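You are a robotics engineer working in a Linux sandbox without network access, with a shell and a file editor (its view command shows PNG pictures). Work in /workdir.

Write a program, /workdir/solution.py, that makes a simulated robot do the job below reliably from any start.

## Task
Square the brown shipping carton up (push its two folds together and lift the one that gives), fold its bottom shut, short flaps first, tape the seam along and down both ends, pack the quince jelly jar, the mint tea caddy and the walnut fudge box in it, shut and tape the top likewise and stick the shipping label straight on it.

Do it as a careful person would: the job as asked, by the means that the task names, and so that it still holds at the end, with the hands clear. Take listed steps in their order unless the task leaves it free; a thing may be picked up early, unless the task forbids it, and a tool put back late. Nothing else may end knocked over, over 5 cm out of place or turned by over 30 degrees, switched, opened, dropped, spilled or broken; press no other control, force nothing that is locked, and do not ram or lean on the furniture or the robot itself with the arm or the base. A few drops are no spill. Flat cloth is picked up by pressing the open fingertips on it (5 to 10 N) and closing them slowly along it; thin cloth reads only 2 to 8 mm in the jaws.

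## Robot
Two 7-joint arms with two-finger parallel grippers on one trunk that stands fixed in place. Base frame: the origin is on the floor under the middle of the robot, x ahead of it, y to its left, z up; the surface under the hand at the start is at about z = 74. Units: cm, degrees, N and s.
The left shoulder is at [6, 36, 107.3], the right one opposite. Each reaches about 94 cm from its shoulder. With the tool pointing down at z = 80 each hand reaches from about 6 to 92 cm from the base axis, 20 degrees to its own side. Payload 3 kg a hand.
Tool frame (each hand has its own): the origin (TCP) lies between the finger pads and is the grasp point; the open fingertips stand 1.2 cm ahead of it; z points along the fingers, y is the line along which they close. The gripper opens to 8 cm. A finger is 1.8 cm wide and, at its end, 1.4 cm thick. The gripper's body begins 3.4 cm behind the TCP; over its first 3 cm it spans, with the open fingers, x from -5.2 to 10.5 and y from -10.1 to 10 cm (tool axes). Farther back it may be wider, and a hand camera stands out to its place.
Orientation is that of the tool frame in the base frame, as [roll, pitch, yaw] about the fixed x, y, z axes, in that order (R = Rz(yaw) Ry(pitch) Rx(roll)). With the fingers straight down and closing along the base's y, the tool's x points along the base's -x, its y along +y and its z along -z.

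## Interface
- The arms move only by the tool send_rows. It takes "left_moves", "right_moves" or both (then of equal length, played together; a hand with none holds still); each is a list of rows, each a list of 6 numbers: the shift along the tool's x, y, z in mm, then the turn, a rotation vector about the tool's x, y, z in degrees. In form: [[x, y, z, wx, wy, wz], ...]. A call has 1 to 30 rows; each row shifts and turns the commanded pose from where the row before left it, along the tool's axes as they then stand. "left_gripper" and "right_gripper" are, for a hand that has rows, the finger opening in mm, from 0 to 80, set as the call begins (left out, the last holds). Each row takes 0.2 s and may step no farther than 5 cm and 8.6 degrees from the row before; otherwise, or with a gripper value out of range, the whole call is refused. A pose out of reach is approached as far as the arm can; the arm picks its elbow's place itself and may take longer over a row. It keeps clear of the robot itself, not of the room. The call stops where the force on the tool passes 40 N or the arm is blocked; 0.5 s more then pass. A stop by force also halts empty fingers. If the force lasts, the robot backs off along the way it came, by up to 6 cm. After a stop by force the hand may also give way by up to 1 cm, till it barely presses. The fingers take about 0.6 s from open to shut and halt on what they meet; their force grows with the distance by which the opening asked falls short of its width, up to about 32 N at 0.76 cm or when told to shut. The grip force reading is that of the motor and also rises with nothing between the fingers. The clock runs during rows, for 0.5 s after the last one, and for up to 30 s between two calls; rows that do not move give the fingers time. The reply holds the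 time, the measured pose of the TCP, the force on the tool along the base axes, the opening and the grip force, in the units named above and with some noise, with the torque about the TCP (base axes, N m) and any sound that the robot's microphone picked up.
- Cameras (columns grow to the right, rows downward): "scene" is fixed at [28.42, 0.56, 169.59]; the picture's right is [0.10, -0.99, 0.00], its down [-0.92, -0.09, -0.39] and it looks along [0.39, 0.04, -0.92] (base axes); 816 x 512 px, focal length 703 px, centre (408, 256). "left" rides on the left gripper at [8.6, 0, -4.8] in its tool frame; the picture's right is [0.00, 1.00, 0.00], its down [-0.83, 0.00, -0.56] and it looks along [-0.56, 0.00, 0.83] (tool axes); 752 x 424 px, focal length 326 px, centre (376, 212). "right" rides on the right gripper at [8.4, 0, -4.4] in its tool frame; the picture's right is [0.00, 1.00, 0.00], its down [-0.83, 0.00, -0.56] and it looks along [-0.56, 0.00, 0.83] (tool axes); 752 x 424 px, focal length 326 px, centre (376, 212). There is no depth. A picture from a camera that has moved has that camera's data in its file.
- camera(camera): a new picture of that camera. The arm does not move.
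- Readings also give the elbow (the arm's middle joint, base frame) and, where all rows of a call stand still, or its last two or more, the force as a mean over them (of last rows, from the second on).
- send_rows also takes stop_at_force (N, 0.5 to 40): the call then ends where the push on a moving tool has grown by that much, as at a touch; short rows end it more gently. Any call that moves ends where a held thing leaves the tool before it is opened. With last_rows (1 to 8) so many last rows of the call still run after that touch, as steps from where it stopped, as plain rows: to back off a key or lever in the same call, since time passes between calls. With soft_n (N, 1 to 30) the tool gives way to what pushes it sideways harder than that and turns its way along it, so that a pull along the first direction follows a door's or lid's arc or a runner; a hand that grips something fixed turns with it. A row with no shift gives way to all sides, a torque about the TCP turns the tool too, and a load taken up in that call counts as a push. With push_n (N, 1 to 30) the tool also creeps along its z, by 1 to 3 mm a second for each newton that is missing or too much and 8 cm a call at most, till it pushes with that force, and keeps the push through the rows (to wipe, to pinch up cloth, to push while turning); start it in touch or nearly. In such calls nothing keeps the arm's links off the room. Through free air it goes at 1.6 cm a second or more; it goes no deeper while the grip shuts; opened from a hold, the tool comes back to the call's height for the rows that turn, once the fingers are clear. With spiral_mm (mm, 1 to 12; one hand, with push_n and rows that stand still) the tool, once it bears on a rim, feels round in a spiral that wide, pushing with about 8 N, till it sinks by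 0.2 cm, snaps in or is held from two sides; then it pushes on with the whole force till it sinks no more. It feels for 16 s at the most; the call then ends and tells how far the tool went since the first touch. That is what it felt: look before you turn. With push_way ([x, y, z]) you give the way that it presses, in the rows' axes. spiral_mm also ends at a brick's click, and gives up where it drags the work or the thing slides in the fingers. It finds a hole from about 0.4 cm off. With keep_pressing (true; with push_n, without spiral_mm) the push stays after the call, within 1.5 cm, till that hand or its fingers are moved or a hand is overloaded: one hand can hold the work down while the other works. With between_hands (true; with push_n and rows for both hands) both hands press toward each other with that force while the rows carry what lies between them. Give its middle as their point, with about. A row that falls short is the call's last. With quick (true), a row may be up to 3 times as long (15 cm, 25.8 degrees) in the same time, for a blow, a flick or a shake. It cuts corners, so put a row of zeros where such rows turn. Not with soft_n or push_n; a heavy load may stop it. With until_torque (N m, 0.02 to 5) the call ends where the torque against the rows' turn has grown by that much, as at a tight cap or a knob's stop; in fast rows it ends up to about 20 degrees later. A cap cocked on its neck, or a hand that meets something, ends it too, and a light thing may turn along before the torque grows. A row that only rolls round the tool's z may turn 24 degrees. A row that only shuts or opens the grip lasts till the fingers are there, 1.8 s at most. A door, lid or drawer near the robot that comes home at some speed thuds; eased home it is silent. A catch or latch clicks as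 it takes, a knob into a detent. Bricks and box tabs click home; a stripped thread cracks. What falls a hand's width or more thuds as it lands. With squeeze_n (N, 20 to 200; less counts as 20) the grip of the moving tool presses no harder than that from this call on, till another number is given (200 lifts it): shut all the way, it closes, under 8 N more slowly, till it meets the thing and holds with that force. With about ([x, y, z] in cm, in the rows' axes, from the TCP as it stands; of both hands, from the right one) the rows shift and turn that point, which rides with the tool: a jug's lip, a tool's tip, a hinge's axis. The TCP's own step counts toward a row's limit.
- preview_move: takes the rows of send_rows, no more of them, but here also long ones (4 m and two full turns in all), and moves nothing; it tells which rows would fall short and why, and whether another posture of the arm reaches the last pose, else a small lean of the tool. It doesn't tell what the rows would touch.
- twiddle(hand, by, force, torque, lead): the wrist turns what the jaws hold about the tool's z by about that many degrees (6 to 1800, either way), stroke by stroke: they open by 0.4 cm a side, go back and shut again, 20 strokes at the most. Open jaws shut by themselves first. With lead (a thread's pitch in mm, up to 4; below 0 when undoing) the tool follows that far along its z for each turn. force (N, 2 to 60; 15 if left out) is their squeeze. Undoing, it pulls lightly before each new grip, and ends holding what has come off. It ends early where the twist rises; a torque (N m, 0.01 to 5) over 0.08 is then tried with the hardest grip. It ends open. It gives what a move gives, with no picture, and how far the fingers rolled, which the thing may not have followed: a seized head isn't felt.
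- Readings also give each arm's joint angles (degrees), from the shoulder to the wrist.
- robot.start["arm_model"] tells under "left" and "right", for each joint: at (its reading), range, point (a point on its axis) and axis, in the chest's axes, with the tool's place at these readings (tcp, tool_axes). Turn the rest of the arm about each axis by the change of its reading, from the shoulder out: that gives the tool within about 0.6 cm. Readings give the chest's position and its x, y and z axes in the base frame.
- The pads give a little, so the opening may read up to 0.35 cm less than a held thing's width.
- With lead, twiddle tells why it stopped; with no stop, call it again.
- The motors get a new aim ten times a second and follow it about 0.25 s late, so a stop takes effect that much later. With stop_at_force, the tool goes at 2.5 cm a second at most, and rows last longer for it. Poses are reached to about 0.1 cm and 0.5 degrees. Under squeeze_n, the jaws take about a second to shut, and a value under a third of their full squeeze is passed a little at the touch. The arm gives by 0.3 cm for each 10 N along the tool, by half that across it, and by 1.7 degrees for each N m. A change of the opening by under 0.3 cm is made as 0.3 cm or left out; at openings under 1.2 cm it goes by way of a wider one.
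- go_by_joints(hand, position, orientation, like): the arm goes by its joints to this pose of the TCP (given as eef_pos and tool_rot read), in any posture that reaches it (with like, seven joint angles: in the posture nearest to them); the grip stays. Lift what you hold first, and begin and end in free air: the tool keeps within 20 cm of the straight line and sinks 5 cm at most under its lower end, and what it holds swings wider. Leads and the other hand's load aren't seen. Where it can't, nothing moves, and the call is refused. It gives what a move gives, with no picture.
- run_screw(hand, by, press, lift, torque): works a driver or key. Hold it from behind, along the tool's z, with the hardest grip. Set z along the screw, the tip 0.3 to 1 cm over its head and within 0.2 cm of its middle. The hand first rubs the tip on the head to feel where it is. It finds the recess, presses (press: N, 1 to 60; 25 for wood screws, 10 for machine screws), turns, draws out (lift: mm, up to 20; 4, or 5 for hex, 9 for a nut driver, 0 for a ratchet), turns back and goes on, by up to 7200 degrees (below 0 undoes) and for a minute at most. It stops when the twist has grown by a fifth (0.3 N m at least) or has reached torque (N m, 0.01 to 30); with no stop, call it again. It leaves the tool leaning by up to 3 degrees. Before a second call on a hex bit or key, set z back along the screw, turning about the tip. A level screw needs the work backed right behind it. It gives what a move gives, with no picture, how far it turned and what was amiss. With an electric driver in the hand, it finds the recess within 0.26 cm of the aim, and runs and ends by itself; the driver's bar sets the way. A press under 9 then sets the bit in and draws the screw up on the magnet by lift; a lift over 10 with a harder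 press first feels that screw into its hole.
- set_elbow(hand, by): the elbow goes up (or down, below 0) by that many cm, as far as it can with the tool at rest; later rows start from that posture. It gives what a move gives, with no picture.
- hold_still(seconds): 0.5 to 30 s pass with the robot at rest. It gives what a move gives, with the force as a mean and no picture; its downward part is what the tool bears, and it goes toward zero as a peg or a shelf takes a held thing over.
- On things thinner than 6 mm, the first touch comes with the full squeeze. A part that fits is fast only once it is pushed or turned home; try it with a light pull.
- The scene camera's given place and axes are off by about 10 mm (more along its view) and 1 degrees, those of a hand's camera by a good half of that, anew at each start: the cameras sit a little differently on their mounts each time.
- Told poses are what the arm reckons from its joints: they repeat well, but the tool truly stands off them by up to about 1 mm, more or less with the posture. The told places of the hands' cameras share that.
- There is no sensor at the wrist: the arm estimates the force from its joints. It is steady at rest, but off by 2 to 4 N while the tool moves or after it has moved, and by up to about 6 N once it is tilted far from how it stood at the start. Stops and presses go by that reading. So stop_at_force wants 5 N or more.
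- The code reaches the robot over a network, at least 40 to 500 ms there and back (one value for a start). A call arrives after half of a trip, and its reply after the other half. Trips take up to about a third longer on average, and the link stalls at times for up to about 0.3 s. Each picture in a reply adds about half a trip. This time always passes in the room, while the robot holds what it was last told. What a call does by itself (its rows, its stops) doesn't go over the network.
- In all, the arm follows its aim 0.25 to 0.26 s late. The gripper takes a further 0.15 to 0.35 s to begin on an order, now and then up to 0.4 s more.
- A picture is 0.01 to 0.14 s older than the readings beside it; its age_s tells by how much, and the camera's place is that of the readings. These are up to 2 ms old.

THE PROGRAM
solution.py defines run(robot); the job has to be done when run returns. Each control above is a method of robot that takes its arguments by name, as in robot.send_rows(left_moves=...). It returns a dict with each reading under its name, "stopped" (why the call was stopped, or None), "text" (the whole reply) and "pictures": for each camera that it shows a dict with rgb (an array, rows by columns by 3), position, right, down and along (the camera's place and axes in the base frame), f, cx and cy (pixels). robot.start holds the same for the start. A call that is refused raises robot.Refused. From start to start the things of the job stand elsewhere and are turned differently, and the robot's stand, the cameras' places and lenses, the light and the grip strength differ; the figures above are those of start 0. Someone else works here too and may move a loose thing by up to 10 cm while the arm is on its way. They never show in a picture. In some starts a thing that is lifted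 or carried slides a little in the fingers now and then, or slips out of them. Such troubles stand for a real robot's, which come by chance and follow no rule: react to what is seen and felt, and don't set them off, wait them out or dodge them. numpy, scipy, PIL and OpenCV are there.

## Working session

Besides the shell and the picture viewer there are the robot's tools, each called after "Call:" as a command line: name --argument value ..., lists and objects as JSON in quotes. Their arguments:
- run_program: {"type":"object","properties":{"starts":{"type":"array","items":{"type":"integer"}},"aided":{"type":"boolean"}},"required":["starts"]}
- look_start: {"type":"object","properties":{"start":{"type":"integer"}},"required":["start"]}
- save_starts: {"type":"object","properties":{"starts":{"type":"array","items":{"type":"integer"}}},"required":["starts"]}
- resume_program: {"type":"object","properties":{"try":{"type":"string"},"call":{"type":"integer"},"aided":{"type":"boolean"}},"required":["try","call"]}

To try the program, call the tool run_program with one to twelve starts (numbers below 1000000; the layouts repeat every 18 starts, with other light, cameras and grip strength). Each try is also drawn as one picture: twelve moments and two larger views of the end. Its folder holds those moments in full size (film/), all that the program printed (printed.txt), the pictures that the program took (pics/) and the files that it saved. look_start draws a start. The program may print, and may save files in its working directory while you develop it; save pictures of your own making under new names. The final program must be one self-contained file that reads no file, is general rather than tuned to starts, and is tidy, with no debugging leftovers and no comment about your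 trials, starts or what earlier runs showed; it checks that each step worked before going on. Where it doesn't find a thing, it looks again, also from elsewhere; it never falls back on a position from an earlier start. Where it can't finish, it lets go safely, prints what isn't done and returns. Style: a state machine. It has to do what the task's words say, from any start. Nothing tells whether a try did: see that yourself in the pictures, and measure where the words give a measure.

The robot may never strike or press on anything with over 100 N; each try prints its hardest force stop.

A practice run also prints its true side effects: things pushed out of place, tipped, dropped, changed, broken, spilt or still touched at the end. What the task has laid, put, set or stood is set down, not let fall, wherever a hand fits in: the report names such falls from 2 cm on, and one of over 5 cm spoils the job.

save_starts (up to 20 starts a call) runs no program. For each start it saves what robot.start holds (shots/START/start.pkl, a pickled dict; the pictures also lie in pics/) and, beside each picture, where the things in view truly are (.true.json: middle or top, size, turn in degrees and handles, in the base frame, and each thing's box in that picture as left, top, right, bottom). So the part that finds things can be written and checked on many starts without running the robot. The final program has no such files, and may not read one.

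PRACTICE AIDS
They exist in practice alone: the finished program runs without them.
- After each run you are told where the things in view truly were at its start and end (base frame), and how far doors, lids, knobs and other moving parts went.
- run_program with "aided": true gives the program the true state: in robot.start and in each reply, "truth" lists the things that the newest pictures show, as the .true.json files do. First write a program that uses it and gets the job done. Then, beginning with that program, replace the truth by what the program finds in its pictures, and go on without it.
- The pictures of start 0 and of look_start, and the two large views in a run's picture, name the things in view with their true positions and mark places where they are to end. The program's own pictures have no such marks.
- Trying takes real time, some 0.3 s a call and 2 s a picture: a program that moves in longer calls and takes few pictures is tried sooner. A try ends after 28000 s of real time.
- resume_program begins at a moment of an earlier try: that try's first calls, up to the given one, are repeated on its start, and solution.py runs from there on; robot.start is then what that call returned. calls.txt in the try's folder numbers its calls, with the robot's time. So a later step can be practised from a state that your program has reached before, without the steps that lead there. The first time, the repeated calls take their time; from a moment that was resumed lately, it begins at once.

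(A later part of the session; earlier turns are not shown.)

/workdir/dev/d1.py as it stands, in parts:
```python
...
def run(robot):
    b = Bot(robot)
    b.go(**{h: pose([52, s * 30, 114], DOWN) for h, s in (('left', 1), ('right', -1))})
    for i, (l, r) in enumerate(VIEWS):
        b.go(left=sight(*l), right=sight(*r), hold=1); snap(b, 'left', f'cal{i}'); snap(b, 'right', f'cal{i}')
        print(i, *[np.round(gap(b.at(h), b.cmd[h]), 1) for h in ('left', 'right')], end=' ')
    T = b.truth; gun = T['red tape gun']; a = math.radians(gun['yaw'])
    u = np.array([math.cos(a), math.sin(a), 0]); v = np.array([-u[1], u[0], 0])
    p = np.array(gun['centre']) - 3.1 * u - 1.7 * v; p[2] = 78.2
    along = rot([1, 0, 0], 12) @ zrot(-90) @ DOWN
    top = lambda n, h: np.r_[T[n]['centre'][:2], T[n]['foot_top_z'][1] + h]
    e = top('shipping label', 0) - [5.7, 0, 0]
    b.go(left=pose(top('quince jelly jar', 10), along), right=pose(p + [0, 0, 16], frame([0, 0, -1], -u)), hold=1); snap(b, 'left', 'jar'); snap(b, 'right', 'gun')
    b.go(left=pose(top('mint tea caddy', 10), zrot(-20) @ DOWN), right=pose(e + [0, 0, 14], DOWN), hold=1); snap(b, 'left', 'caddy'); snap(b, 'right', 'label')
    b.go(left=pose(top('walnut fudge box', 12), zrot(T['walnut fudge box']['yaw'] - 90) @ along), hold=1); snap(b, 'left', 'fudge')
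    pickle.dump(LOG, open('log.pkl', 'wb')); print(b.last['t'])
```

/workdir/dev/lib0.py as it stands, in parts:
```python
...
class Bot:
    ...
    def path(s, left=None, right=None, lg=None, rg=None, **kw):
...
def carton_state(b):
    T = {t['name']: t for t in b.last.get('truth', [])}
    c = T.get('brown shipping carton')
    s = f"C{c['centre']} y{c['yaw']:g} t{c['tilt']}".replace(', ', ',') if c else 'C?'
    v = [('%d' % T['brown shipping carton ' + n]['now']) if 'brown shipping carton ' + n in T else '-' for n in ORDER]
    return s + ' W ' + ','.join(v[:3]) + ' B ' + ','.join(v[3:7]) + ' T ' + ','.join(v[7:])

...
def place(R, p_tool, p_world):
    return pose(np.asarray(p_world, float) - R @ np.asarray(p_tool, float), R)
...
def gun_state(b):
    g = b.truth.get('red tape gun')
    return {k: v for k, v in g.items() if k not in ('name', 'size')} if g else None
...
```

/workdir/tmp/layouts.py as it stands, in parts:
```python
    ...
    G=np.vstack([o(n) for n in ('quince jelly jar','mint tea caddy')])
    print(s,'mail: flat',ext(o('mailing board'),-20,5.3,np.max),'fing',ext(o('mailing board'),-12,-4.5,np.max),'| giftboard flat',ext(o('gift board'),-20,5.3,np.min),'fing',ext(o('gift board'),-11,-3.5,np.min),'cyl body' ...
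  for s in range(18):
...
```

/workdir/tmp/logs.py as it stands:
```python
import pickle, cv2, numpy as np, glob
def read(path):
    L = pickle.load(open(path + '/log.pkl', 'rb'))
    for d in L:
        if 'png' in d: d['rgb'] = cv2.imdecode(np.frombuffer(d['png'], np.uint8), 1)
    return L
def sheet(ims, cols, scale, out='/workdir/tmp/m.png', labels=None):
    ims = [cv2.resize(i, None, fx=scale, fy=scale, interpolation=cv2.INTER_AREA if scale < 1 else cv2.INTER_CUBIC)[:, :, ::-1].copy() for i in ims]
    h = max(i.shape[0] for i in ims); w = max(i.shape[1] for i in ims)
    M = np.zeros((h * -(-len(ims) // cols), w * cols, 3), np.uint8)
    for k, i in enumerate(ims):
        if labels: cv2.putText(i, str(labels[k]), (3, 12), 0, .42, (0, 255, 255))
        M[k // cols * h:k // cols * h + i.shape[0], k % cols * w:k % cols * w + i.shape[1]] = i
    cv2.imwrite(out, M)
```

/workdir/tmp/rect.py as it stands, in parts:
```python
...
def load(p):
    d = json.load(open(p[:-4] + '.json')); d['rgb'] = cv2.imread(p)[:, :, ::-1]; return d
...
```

View /workdir/tmp/m.png

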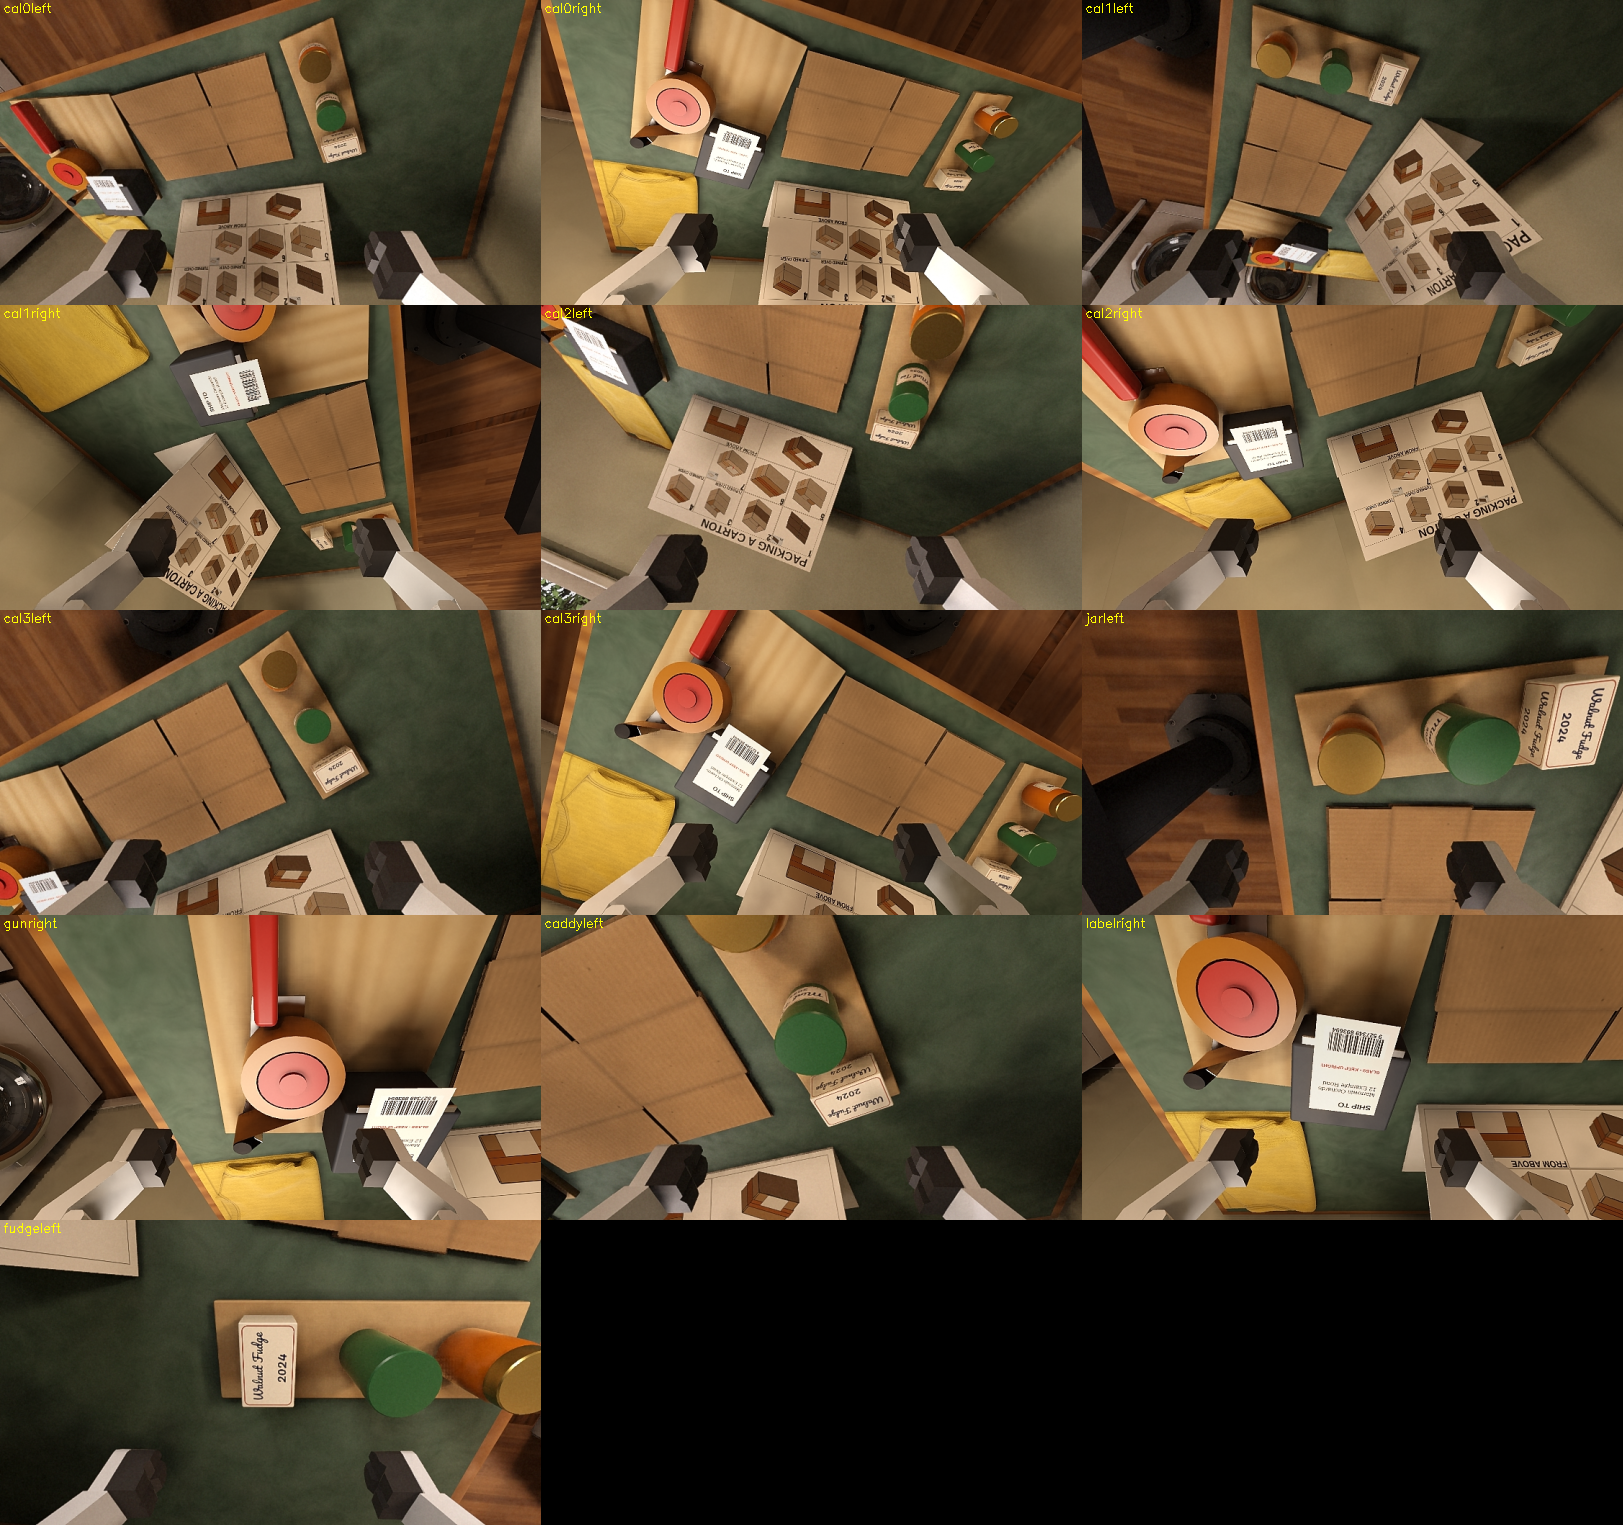

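```bash
mkdir -p /workdir/src && cd /workdir && cat > src/a_geometry.py <<'E'
"""Squares, shuts, tapes, packs and labels a shipping carton with two arms. Units: cm, degrees, N."""
import itertools
import math

import cv2
import numpy as np
from scipy.optimize import least_squares
from scipy.spatial.transform import Rotation

# ---------------------------------------------------------------- geometry

X, Y, Z = np.eye(3)
TABLE = 74.0
HANDS = {'left': 1, 'right': -1}


def unit(v):
    v = np.asarray(v, float)
    return v / np.linalg.norm(v)


def sin(degrees):
    return math.sin(math.radians(degrees))


def cos(degrees):
    return math.cos(math.radians(degrees))


def wrap(angle, period=360):
    return (angle + period / 2) % period - period / 2


def turn(axis, degrees):
    x, y, z = axis
    K = np.array([[0, -z, y], [z, 0, -x], [-y, x, 0]])
    return np.eye(3) + sin(degrees) * K + (1 - cos(degrees)) * K @ K


def axes(z, x):
    """Rotation with the given z axis and its x axis as near as can be to x."""
    z = unit(z)
    x = unit(np.asarray(x, float) - z * np.dot(x, z))
    return np.column_stack([x, np.cross(z, x), z])


def pose(position, R=np.eye(3)):
    T = np.eye(4)
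    T[:3, :3], T[:3, 3] = R, position
    return T


def level(position, yaw):
    return pose(position, turn(Z, yaw))


def yaw_of(T):
    return math.degrees(math.atan2(T[1, 0], T[0, 0]))


def apply(T, points):
    return np.asarray(points, float) @ T[:3, :3].T + T[:3, 3]


def local(T, points):
    return (np.asarray(points, float) - T[:3, 3]) @ T[:3, :3]


def shifted(T, by):
    return pose(T[:3, 3] + np.asarray(by, float), T[:3, :3])


def placed(R, tool_point, place):
    """Pose with rotation R that puts a point of the tool at a place."""
    return pose(np.asarray(place, float) - R @ np.asarray(tool_point, float), R)


def blend(A, B, share):
    spin = Rotation.from_matrix(A[:3, :3].T @ B[:3, :3]).as_rotvec()
    return pose(A[:3, 3] + share * (B[:3, 3] - A[:3, 3]), A[:3, :3] @ Rotation.from_rotvec(share * spin).as_matrix())


def apart(A, B):
    """Distance and angle between two poses."""
    angle = Rotation.from_matrix(A[:3, :3].T @ B[:3, :3]).magnitude()
    return float(np.linalg.norm(A[:3, 3] - B[:3, 3])), math.degrees(angle)


DOWN = axes(-Z, -X)
E
cat > src/b_views.py <<'E'


# ---------------------------------------------------------------- pictures

class View:
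    """A hand camera's picture with the camera's pose."""

    def __init__(self, hand, picture, mount=np.eye(4)):
        self.hand, self.rgb = hand, np.ascontiguousarray(picture['rgb'])
        self.f, self.centre = picture['f'], np.array([picture['cx'], picture['cy']], float) - .5
        self.told = pose(picture['position'], axes(picture['along'], picture['right']))
        self.T = self.told @ mount
        self.size = np.array(self.rgb.shape[1::-1])

    def project(self, points):
        p = local(self.T, points)
        return self.centre + self.f * p[..., :2] / np.maximum(p[..., 2:], 1e-3)

    def rays(self, pixels):
        p = (np.asarray(pixels, float) - self.centre) / self.f
        return np.concatenate([p, np.ones_like(p[..., :1])], -1)

    def on_plane(self, pixels, height):
        d = self.rays(pixels) @ self.T[:3, :3].T
        return self.T[:3, 3] + d * (height - self.T[2, 3]) / np.minimum(d[..., 2:], -1e-3)

    def free(self, pixels, margin=3):
        """Which pixels lie inside the picture and clear of the camera's own open fingers."""
        u, v = np.moveaxis(self.rays(pixels)[..., :2], -1, 0)
        inside = ((pixels >= margin) & (pixels <= self.size - 1 - margin)).all(-1)
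        return inside & ~((v > .2) & (abs(u) > .3) & (abs(u) < .62 + 1.3 * (v - .2)))


def calibrate(views):
    """Corrections to the told mounts of the hand cameras, from features matched between overlapping views."""
    sift, matcher, found = cv2.SIFT_create(2500, contrastThreshold=.012), cv2.BFMatcher(), []
    for view in views:
        grey = cv2.cvtColor(view.rgb, cv2.COLOR_RGB2GRAY)
        keys, marks = sift.detectAndCompute(np.uint8(255 * np.sqrt(grey / 255)), None)
        pixels = np.array([k.pt for k in keys]) - .25
        keep = view.free(pixels) & (np.array([k.size for k in keys]) < 12)
        found.append((view.rays(pixels[keep]), np.sqrt(marks[keep] / marks[keep].sum(1, keepdims=True))))
    pairs = []
    for i, j in itertools.combinations(range(len(views)), 2):
        good = [a for a, b in matcher.knnMatch(found[i][1], found[j][1], k=2) if a.distance < .8 * b.distance]
        pairs.append((views[i], views[j], found[i][0][[m.queryIdx for m in good]], found[j][0][[m.trainIdx for m in good]]))

    def mounts(p):
        return {hand: pose(q[:3], Rotation.from_rotvec(q[3:], degrees=True).as_matrix()) for hand, q in zip(HANDS, p.reshape(2, 6))}

    def misses(p):
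        M, out = mounts(p), []
        for a, b, ra, rb in pairs:
            T = np.linalg.inv(a.told @ M[a.hand]) @ b.told @ M[b.hand]
            E = np.cross(T[:3, 3], T[:3, :3].T).T
            la, lb = rb @ E.T, ra @ E
            out.append(a.f * (ra * la).sum(1) / np.sqrt((la[:, :2] ** 2 + lb[:, :2] ** 2).sum(1) + 1e-12))
        return np.concatenate(out)

    p = np.zeros(12)
    for scale, gate in ((3, 14), (1, 6), (.4, 2)):
        use = abs(misses(p)) < gate
        p = least_squares(lambda q: np.r_[misses(q)[use], q * .6], p, loss='cauchy', f_scale=scale).x
    return mounts(p), int((abs(misses(p)) < .8).sum())
E
cat > tmp/c1.py <<'E'
import sys, time; sys.path.insert(0,'/workdir/tmp')
from logs import *
for f in ('a_geometry','b_views'): exec(open(f'/workdir/src/{f}.py').read())
out={}
for s in (0,2,3,4,7,8,14,17):
    L=read(f'/workdir/runs/066_start{s}'); t=time.time()
    V=[View(d['cam'],d) for d in L if d['tag'].startswith('cal')]
    M,n=calibrate(V); t=time.time()-t
    M2,n2=calibrate([View(d['cam'],d) for d in L])
    f=lambda M:' '.join(str(np.r_[M[h][:3,3],Rotation.from_matrix(M[h][:3,:3]).as_rotvec(degrees=True)].round(2)) for h in HANDS)
    print(s,n,'%.1fs'%t,f(M)); print('   ',n2,'   ',f(M2)); out[s]=M
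pickle.dump(out,open('/workdir/tmp/mounts.pkl','wb'))
E
python tmp/c1.py
```

```text
0 1155 1.0s [-0.31 -0.22 -1.39  0.26 -0.03 -0.02] [-0.14  0.06 -1.6  -0.09  0.14 -0.53]
    1469     [-0.27 -0.2  -1.36  0.28 -0.09  0.07] [-0.16  0.07 -1.6  -0.07  0.15 -0.5 ]
2 729 1.0s [-0.26  0.42 -0.27 -0.46 -0.46  0.05] [ 0.5  -0.68  0.77  0.18 -0.42 -0.54]
    921     [-0.27  0.42 -0.25 -0.48 -0.44  0.02] [ 0.46 -0.7   0.8   0.13 -0.37 -0.58]
3 626 0.9s [ 0.3   0.37  0.45  0.13  0.   -0.53] [ 0.14  0.61 -0.6  -0.18 -0.07  0.09]
    883     [ 0.2   0.38  0.5   0.13  0.08 -0.54] [ 0.22  0.67 -0.61 -0.12 -0.12  0.1 ]
4 698 0.9s [-0.17  0.14  0.4  -0.21 -0.04  0.29] [-0.54  0.08 -0.67  0.19 -0.24 -0.62]
    926     [-0.21  0.09  0.4  -0.27 -0.    0.32] [-0.5   0.08 -0.69  0.19 -0.28 -0.59]
7 1260 1.0s [-0.17  0.29 -0.18 -0.15 -0.13  0.27] [-0.2   0.45  0.3  -0.42  0.1   0.19]
    1602     [-0.17  0.43 -0.22 -0.01 -0.12  0.28] [-0.15  0.41  0.29 -0.44  0.05  0.2 ]
8 645 1.0s [ 0.36  0.71 -0.25 -0.14 -0.3   0.17] [-0.54  0.42 -0.41 -0.13 -0.24 -0.84]
    877     [ 0.27  0.73 -0.51 -0.05 -0.2   0.12] [-0.59  0.35 -0.51 -0.16 -0.16 -0.89]
14 958 0.9s [-0.27  0.09  0.   -0.15 -0.31 -0.37] [-0.51  0.05 -0.73  0.04 -0.38  0.26]
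    1179     [-0.22  0.11  0.04 -0.15 -0.35 -0.32] [-0.48  0.09 -0.7   0.07 -0.41  0.32]
17 725 1.2s [ 0.37 -0.23 -0.59 -0.5   0.14  0.41] [ 0.72  0.42  0.21  0.5  -0.22  0.11]
    967     [ 0.42 -0.26 -0.52 -0.57  0.11  0.46] [ 0.59  0.28  0.25  0.37 -0.12  0.11]
```

```bash
cd /workdir && cat > tmp/c2.py <<'E'
import sys, time; sys.path.insert(0,'/workdir/tmp')
from logs import *
for f in ('a_geometry','b_views'): exec(open(f'/workdir/src/{f}.py').read())
MM=pickle.load(open('/workdir/tmp/mounts.pkl','rb'))
import matplotlib; matplotlib.use('Agg'); import matplotlib.pyplot as plt
D={}
for s in MM:
    L=read(f'/workdir/runs/066_start{s}'); T={t['name']:t for d in L for t in d['truth']}
    c=np.array(T['brown shipping carton']['centre'])
    fr=lambda n,z:level([*T[n]['centre'][:2],z],T[n]['yaw'])
    P=dict(mat=c+[17,-5,-.2],mat2=c+[-15.5,0,-.2],card=c+[0,-15,1],gboard=apply(fr('gift board',75.2),[4.2,4.7,0]),mboard=apply(fr('mailing board',75.2),[-8,-10,0]),jar=fr('quince jelly jar',82.3)[:3,3],caddy=fr('mint tea caddy',82.7)[:3,3],
      fudge=apply(fr('walnut fudge box',79.2),[2.6,1.2,0]),label=apply(fr('shipping label',82.7),[2.8,4.8,0]),handle=apply(fr('red tape gun',79.6),[-9,-1.7,0]),hub=apply(fr('red tape gun',81),[7,.7,0]),roll=apply(fr('red tape gun',80.7),[9.3,.7,0]),rim=c+[-18.8,-5,-.2],floor=c+[-30,-5,0])
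    for d in L:
        v=View(d['cam'],d,MM[s][d['cam']]); im=cv2.blur(v.rgb.astype(np.float32),(3,3))
        for n,p in P.items():
            uv=v.project(p)
            if v.free(uv) and local(v.T,p)[2]>0 and (p-v.T[:3,3])@[0,0,-1]>.72*np.linalg.norm(p-v.T[:3,3]):
                D.setdefault(n,[]).append(im[int(uv[1]+.5),int(uv[0]+.5)]+2)
fig,ax=plt.subplots(1,2,figsize=(16,8))
for k,(n,a) in enumerate(D.items()):
    a=np.log(a); kw=dict(s=14,color=plt.cm.tab20(k),marker='osd^'[k%4])
    ax[0].scatter(a[:,0]-a[:,1],a[:,2]-a[:,1],label=n,**kw); ax[1].scatter(a[:,0]-a[:,1],np.exp(a[:,1]),**kw)
ax[0].legend(); ax[0].grid(); ax[1].grid(); plt.tight_layout(); plt.savefig('/workdir/tmp/m.png',dpi=90)
E
python tmp/c2.py
```

```text
Traceback (most recent call last):
  File "/workdir/tmp/c2.py", line 5, in <module>
    import matplotlib; matplotlib.use('Agg'); import matplotlib.pyplot as plt
    ^^^^^^^^^^^^^^^^^
ModuleNotFoundError: No module named 'matplotlib'
```

View /workdir/tmp/m.png

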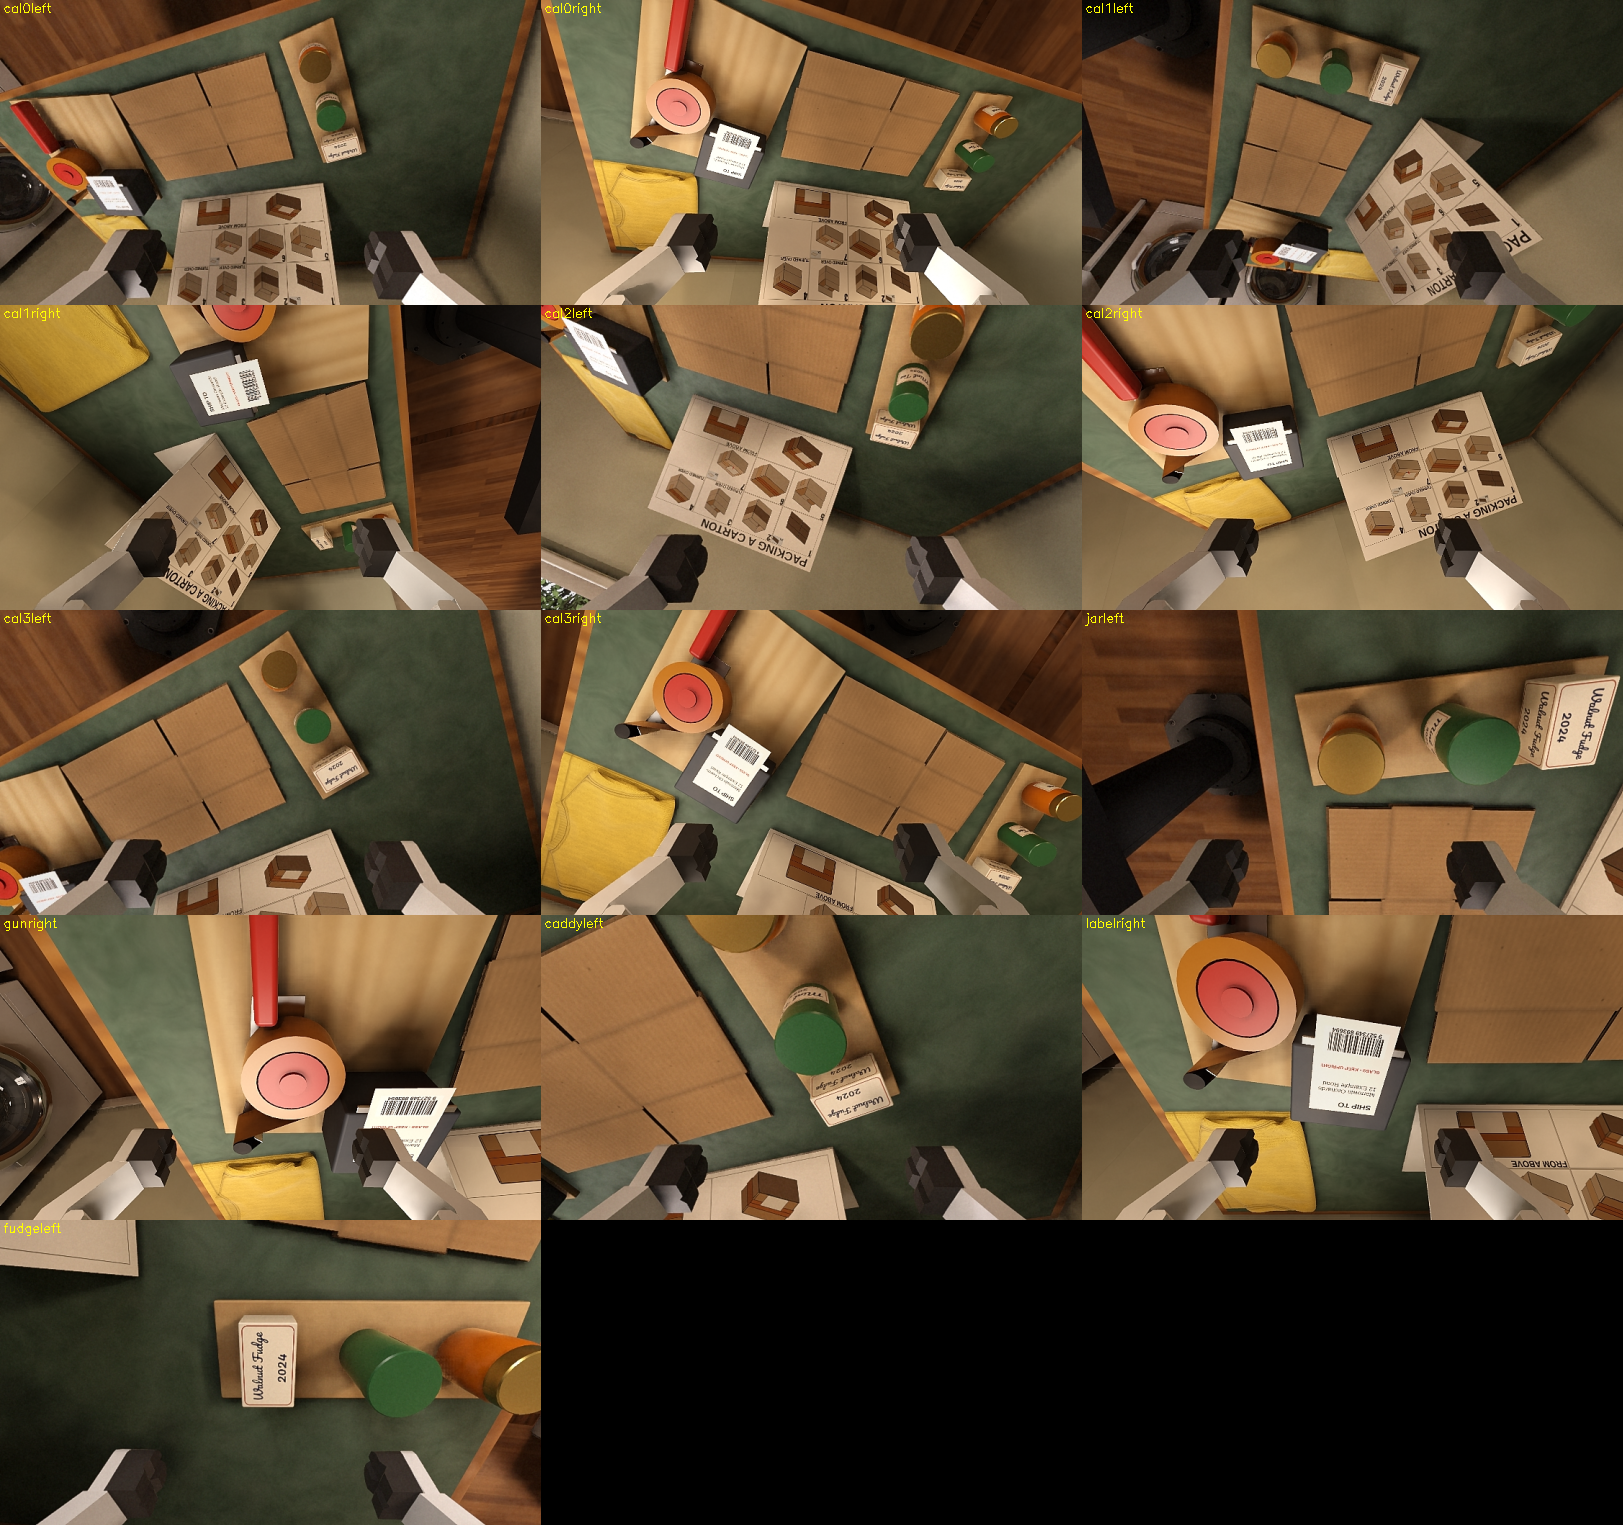

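```bash
cd /workdir && sed -i '/matplotlib/d; /^fig,ax/,$d' tmp/c2.py && cat >> tmp/c2.py <<'E'
for n,a in D.items():
    a=np.log(a); q=lambda v:np.percentile(v,[3,15,50,85,97]).round(2)
    print('%7s'%n,len(a),'r',q(a[:,0]-a[:,1]),'b',q(a[:,2]-a[:,1]),'G',q(np.exp(a[:,1])).astype(int))
E
python tmp/c2.py
```

```text
    mat 21 r [-0.2  -0.15 -0.07 -0.02  0.01] b [-0.45 -0.41 -0.33 -0.29 -0.23] G [37 42 61 76 94]
   mat2 41 r [-0.18 -0.14 -0.08 -0.04 -0.01] b [-0.35 -0.32 -0.3  -0.26 -0.21] G [ 60  72  90 106 119]
   card 50 r [0.28 0.31 0.36 0.4  0.42] b [-0.59 -0.55 -0.52 -0.48 -0.45] G [ 54  69  91 124 158]
 gboard 53 r [-0.48  0.03  0.26  0.36  0.44] b [-0.7  -0.66 -0.53 -0.44 -0.41] G [ 63  74  99 139 165]
    jar 36 r [0.2  0.25 0.35 0.41 0.44] b [-1.14 -1.06 -0.92 -0.84 -0.75] G [ 44  55  76 104 118]
  caddy 51 r [-0.66 -0.61 -0.52 -0.38 -0.05] b [-0.83 -0.75 -0.68 -0.48 -0.27] G [ 60  65  85 101 137]
  fudge 36 r [0.03 0.05 0.1  0.19 0.2 ] b [-0.26 -0.26 -0.17 -0.15 -0.13] G [159 168 193 227 237]
    rim 40 r [0.37 0.43 0.49 0.54 0.56] b [-0.93 -0.87 -0.76 -0.6  -0.56] G [ 49  74 100 118 129]
 mboard 38 r [0.09 0.24 0.26 0.28 0.29] b [-0.52 -0.51 -0.46 -0.41 -0.37] G [105 120 146 163 235]
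  label 21 r [-0.    0.    0.02  0.06  0.1 ] b [-0.13 -0.08 -0.06 -0.    0.  ] G [208 224 240 256 256]
 handle 29 r [0.6  0.96 1.2  1.33 1.46] b [-0.33 -0.28 -0.21 -0.12 -0.09] G [ 41  48  64  96 125]
    hub 28 r [0.23 0.42 0.7  1.05 1.23] b [-0.55 -0.25 -0.13 -0.08 -0.04] G [ 46  54  98 147 197]
   roll 26 r [0.21 0.39 0.63 0.87 1.23] b [-1.77 -1.54 -0.71 -0.36 -0.21] G [ 11  24  40  70 153]
  floor 24 r [0.21 0.38 0.52 0.57 0.61] b [-0.72 -0.68 -0.56 -0.47 -0.21] G [15 28 49 74 87]
```

```bash
cd /workdir && cat > tmp/vis.py <<'E'
import sys, time; sys.path.insert(0,'/workdir/tmp')
from logs import *
import glob
for f in sorted(glob.glob('/workdir/src/[a-c]*.py')): exec(open(f).read())
MM=pickle.load(open('/workdir/tmp/mounts.pkl','rb'))
def ortho(v,F,rx,ry,k,step=1):
    A,B=np.meshgrid(np.arange(*rx,1/k),np.arange(*ry,1/k))
    uv=v.project(apply(F,np.dstack([A,B,0*A]))).astype(np.float32)
    im=cv2.remap(v.rgb,uv[...,0],uv[...,1],cv2.INTER_CUBIC)
    im=np.uint8(255*(im/255)**.75)
    for x in range(math.ceil(rx[0]),math.ceil(rx[1])):
        for y in range(math.ceil(ry[0]),math.ceil(ry[1])):
            if x%step==0 and y%step==0: cv2.circle(im,(int((x-rx[0])*k),int((y-ry[0])*k)),1 if x%5 or y%5 else 2,(0,255,255) if x or y else (255,0,255),-1)
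    return im
E
python - <<'E'
exec(open('/workdir/tmp/vis.py').read())
s=7; L=read(f'/workdir/runs/066_start{s}'); T={t['name']:t for d in L for t in d['truth']}
V={d['tag']+d['cam'][0]:View(d['cam'],d,MM[s][d['cam']]) for d in L}
fr=lambda n,z,a=0:level([*T[n]['centre'][:2],z],T[n]['yaw']+a)
sheet([ortho(V['cal0r'],fr('brown shipping carton',75),(-13,28),(-14,14),20),ortho(V['cal3l'],fr('brown shipping carton',74.7),(-13,28),(-14,14),20),
 ortho(V['gunr'],fr('red tape gun',79.6),(-17,17),(-8,8),24),ortho(V['gunr'],fr('red tape gun',80.6),(-17,17),(-8,8),24)],2,1)
E
```

```text
(no output)
```

View /workdir/tmp/m.png

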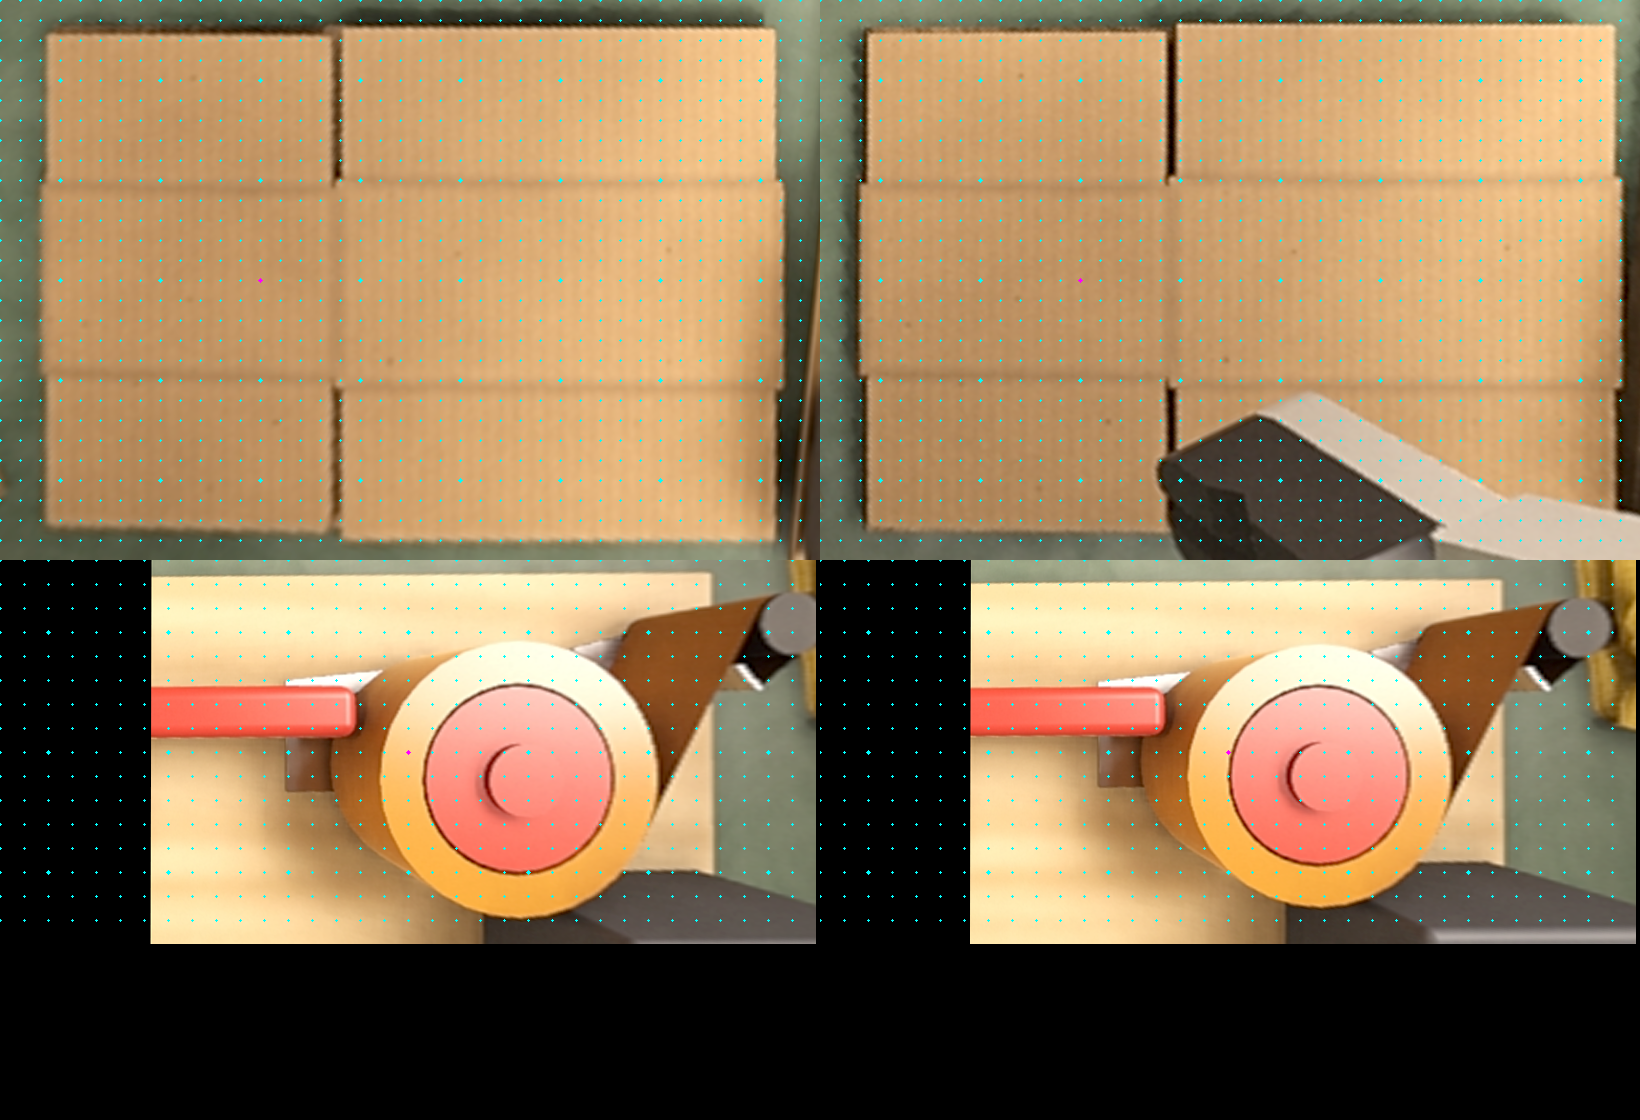

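```bash
cd /workdir && for r in runs/0[2-3]*_start*; do if tail -n 30 $r/solution.py | grep -q -E "'shift'|'load'"; then echo $r $(wc -l < $r/printed.txt); fi; done; cat dev/s4.py | head -30; for r in runs/0[2-3]*_start0; do if tail -n 30 $r/solution.py | grep -q -E "'shift'"; then echo $r; sed -E 's/ B [-0-9,]+ T [-0-9,]+//' $r/printed.txt | cut -c1-150; fi; done | tail -60
```

```text
runs/024_start0 14
runs/025_start0 24
runs/033_start0 13
def run(robot):
    b = resumed(robot); b.cam('scene')
    RL = frame([0, 0, -1], [0, -1, 0]); RR = RL
    pl = b.at('left')[:3, 3] + [0, -.2, 0]; pr = (b.at('right') @ [-.9, 0, 1.2, 1])[:3] + [0, .2, 0]
    d = np.array([5, 11.5, 0])
    for s in (.5, .75, .85, .92, 1, 1.1):
        b.go(left=pose(pl + d * s, RL), right=place(RR, [-.9, 0, 1.2], pr + d * s), step=.8); brief(b, 'shift'); print(b.last['right_wrist_torque'], b.last['right_joint angles'], b.last['right_elbow'], b.last['stopped'])
    b.cam('scene')
runs/025_start0
STOP stopped in row 16 (right hand): the force on the tool passed its limit at 4
shift C[62.0,20.4,82.5] y-90 t48 W 47,132,47 |L 62.0,28.5,91.9 F -1.0,2.8,0.3 |R 61.0,-3.2,75.3 F 0.9,0.1,-0.5
tilt C[62.3,21.3,82.8] y-90 t51 W 53,126,53 |L 62.2,28.9,92.6 F -0.3,12.1,12.3 |R 61.6,-2.1,75.6 F -1.5,-13.0,-0.2
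arc 60 C[62.6,20.3,83.8] y-91 t60 W 62,117,62 |L 62.7,26.6,94.5 F -2.6,6.8,7.2 |R 61.5,-1.7,75.7 F 1.5,-6.9,-1.8
arc 70 C[62.6,18.6,84.6] y-91 t70 W 73,106,73 |L 62.6,23.0,96.1 F -2.0,4.4,8.5 |R 61.5,-1.7,75.7 F 1.8,-6.1,-2.0
arc 78 C[62.6,17.6,85.1] y-91 t79 W 81,98,81 |L 62.7,20.3,97.0 F -1.5,5.7,7.6 |R 61.6,-1.7,75.6 F 2.0,-6.8,-2.8
arc 85 C[62.7,17.1,85.3] y-91 t87 W 89,91,89 |L 62.7,18.3,97.4 F -1.6,3.9,9.1 |R 61.5,-1.6,75.6 F 2.3,-4.9,-2.8
STOP stopped in row 4 (left hand): the force on the tool passed its limit at 49 
slide C[62.8,17.0,85.3] y-91 t88 W 88,91,88 |L 62.8,18.1,97.4 F -1.5,2.3,4.4 |R 61.6,-1.7,75.6 F 0.9,-0.3,-1.8
down C[62.8,17.0,85.3] y-91 t88 W 88,91,88 |L 62.8,18.1,97.5 F -0.1,1.7,1.7 |R 61.6,-1.7,75.6 F 0.2,0.1,-1.0
press C[62.8,17.0,85.3] y-91 t88 W 88,91,88 |L 62.8,18.1,97.4 F -0.9,2.5,7.5 |R 61.6,-1.7,75.6 F 0.5,0.6,-1.0
right off C[62.8,17.0,85.3] y-91 t88 W 88,91,88 |L 62.8,18.1,97.4 F -1.2,2.1,7.8 |R 61.5,-4.7,76.6 F 1.0,0.9,0.4
right away C[62.8,17.0,85.3] y-91 t88 W 88,91,88 |L 62.8,18.1,97.4 F -1.7,1.7,7.4 |R 52.1,-33.6,107.6 F 1.9,1.9,-0.2
over 95 C[62.8,15.7,85.3] y90 t95 W 95,85,95 |L 62.8,15.5,97.4 F -2.5,0.6,9.6 |R 52.1,-33.5,107.5 F 2.4,2.0,0.0
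over 105 C[62.7,13.7,85.0] y89 t106 W 105,74,105 |L 62.7,11.4,96.7 F -3.6,-0.7,9.4 |R 52.1,-33.5,107.5 F 2.5,2.0,0.2
over 115 C[62.8,12.4,84.2] y90 t118 W 117,62,117 |L 62.8,8.0,95.1 F -1.0,-0.5,4.1 |R 52.1,-33.5,107.5 F 2.1,1.3,0.6
over 125 C[62.8,10.7,83.2] y90 t128 W 127,52,127 |L 62.8,4.6,93.0 F -0.3,0.1,0.4 |R 52.1,-33.5,107.5 F 1.8,1.2,0.1
over 135 C[62.8,9.1,82.8] y90 t140 W 135,45,135 |L 62.8,1.4,91.1 F -1.3,-0.2,10.6 |R 52.1,-33.5,107.5 F 1.6,2.1,0.0
back 125 C[62.8,10.8,83.4] y90 t128 W -,53,126 |L 62.8,4.8,93.3 F -0.9,0.3,-0.4 |R 52.1,-33.5,107.5 F 1.8,2.2,-0.4
back 115 C[62.8,12.5,84.3] y90 t117 W -,63,117 |L 62.8,8.2,95.3 F -0.6,1.3,0.7 |R 52.1,-33.5,107.5 F 2.6,1.5,-0.8
back 105 C[62.8,14.4,84.9] y90 t107 W -,72,107 |L 62.8,11.8,96.7 F -0.6,0.9,-1.0 |R 52.1,-33.5,107.5 F 2.0,1.1,-0.4
back 95 C[62.8,16.3,85.3] y90 t97 W -,83,97 |L 62.7,15.7,97.3 F -1.0,0.1,1.2 |R 52.1,-33.5,107.5 F 1.6,1.2,0.1
back 88 C[62.8,17.6,85.4] y-132 t90 W -,90,89 |L 62.8,18.4,97.5 F -1.6,-0.5,2.0 |R 52.1,-33.5,107.5 F 1.7,1.0,0.0
free C[62.8,19.9,85.1] y-90 t78 W -,102,78 |L 52.0,33.0,108.0 F 0.1,0.1,-0.3 |R 52.1,-33.5,107.5 F 1.5,0.2,-0.3
runs/033_start0
shift C[60.1,15.9,82.5] y-90 t49 W 49,130,49 |L 60.1,23.9,91.9 F -0.2,14.7,11.6 |R 59.0,-7.6,75.3 F -1.0,-20.3,3.8
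[0.35, 0.0, -0.17] [23.8, 39.8, 4.0, 113.1, -5.6, 27.4, -57.6] [29.99, -24.69, 126.31] None
STOP stopped in row 4 (right hand): the force on the tool passed its limit at 40
shift C[60.9,17.6,82.6] y-90 t48 W 47,132,47 |L 60.9,25.7,92.0 F -0.1,2.6,0.1 |R 59.9,-6.0,75.2 F 1.1,-1.9,-1.6
[-0.21, 0.11, 0.09] [24.7, 41.4, 4.2, 109.7, -5.7, 29.0, -56.6] [30.28, -24.11, 125.48] stopped in row 4 (right hand): the force on the tool passed it
shift C[61.8,20.0,82.5] y-90 t49 W 48,131,49 |L 61.8,27.9,92.1 F -1.8,5.1,4.8 |R 60.8,-3.5,75.3 F -1.3,-4.8,2.1
[-0.49, 0.0, -0.16] [26.3, 44.0, 4.4, 104.5, -6.0, 31.9, -55.3] [30.69, -23.08, 124.3] None
shift C[62.1,20.8,82.5] y-90 t49 W 48,131,48 |L 62.2,28.8,92.0 F -2.0,5.4,4.4 |R 61.1,-2.7,75.2 F -1.2,-6.4,2.0
[-0.24, 0.0, 0.0] [26.8, 44.9, 4.4, 102.7, -6.0, 32.8, -54.8] [30.79, -22.71, 123.89] None
shift C[62.5,21.7,82.5] y-90 t49 W 49,131,49 |L 62.5,29.6,92.1 F -1.4,4.9,4.4 |R 61.5,-1.8,75.3 F 0.6,-7.3,-0.1
[-0.08, 0.06, -0.04] [27.3, 45.9, 4.5, 100.6, -6.0, 33.9, -54.4] [31.0, -22.39, 123.41] None
shift C[63.0,22.8,82.5] y-90 t49 W 49,131,49 |L 63.1,30.8,92.1 F -1.6,5.0,3.0 |R 62.0,-0.7,75.2 F 1.3,-2.5,1.4
[-0.47, 0.28, 0.05] [28.0, 47.2, 4.6, 98.0, -6.0, 35.2, -53.8] [31.1, -21.89, 122.71] None
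```

```bash
cd /workdir && python - <<'E'
exec(open('/workdir/tmp/vis.py').read())
s=17; L=read(f'/workdir/runs/066_start{s}')
V={d['tag']+d['cam'][0]:View(d['cam'],d,MM[s][d['cam']]) for d in L}
v=V['cal2l']; F=pose([74.2+22,16.5+15,74],np.column_stack([[0,-1,0],[-cos(45),0,-sin(45)],[-sin(45),0,cos(45)]]))
A,B=np.meshgrid(np.arange(-1,45,1/24),np.arange(-40,1,1/24))
uv=v.project(apply(F,np.dstack([A,B,0*A]))).astype(np.float32)
sheet([cv2.remap(v.rgb,uv[...,0],uv[...,1],cv2.INTER_CUBIC)],1,1)
E
ls tmp/*.png; grep -l "leaf" dev/*.py | head
```

```text
tmp/a.png
tmp/m.png
tmp/m1.png
tmp/m2.png
```

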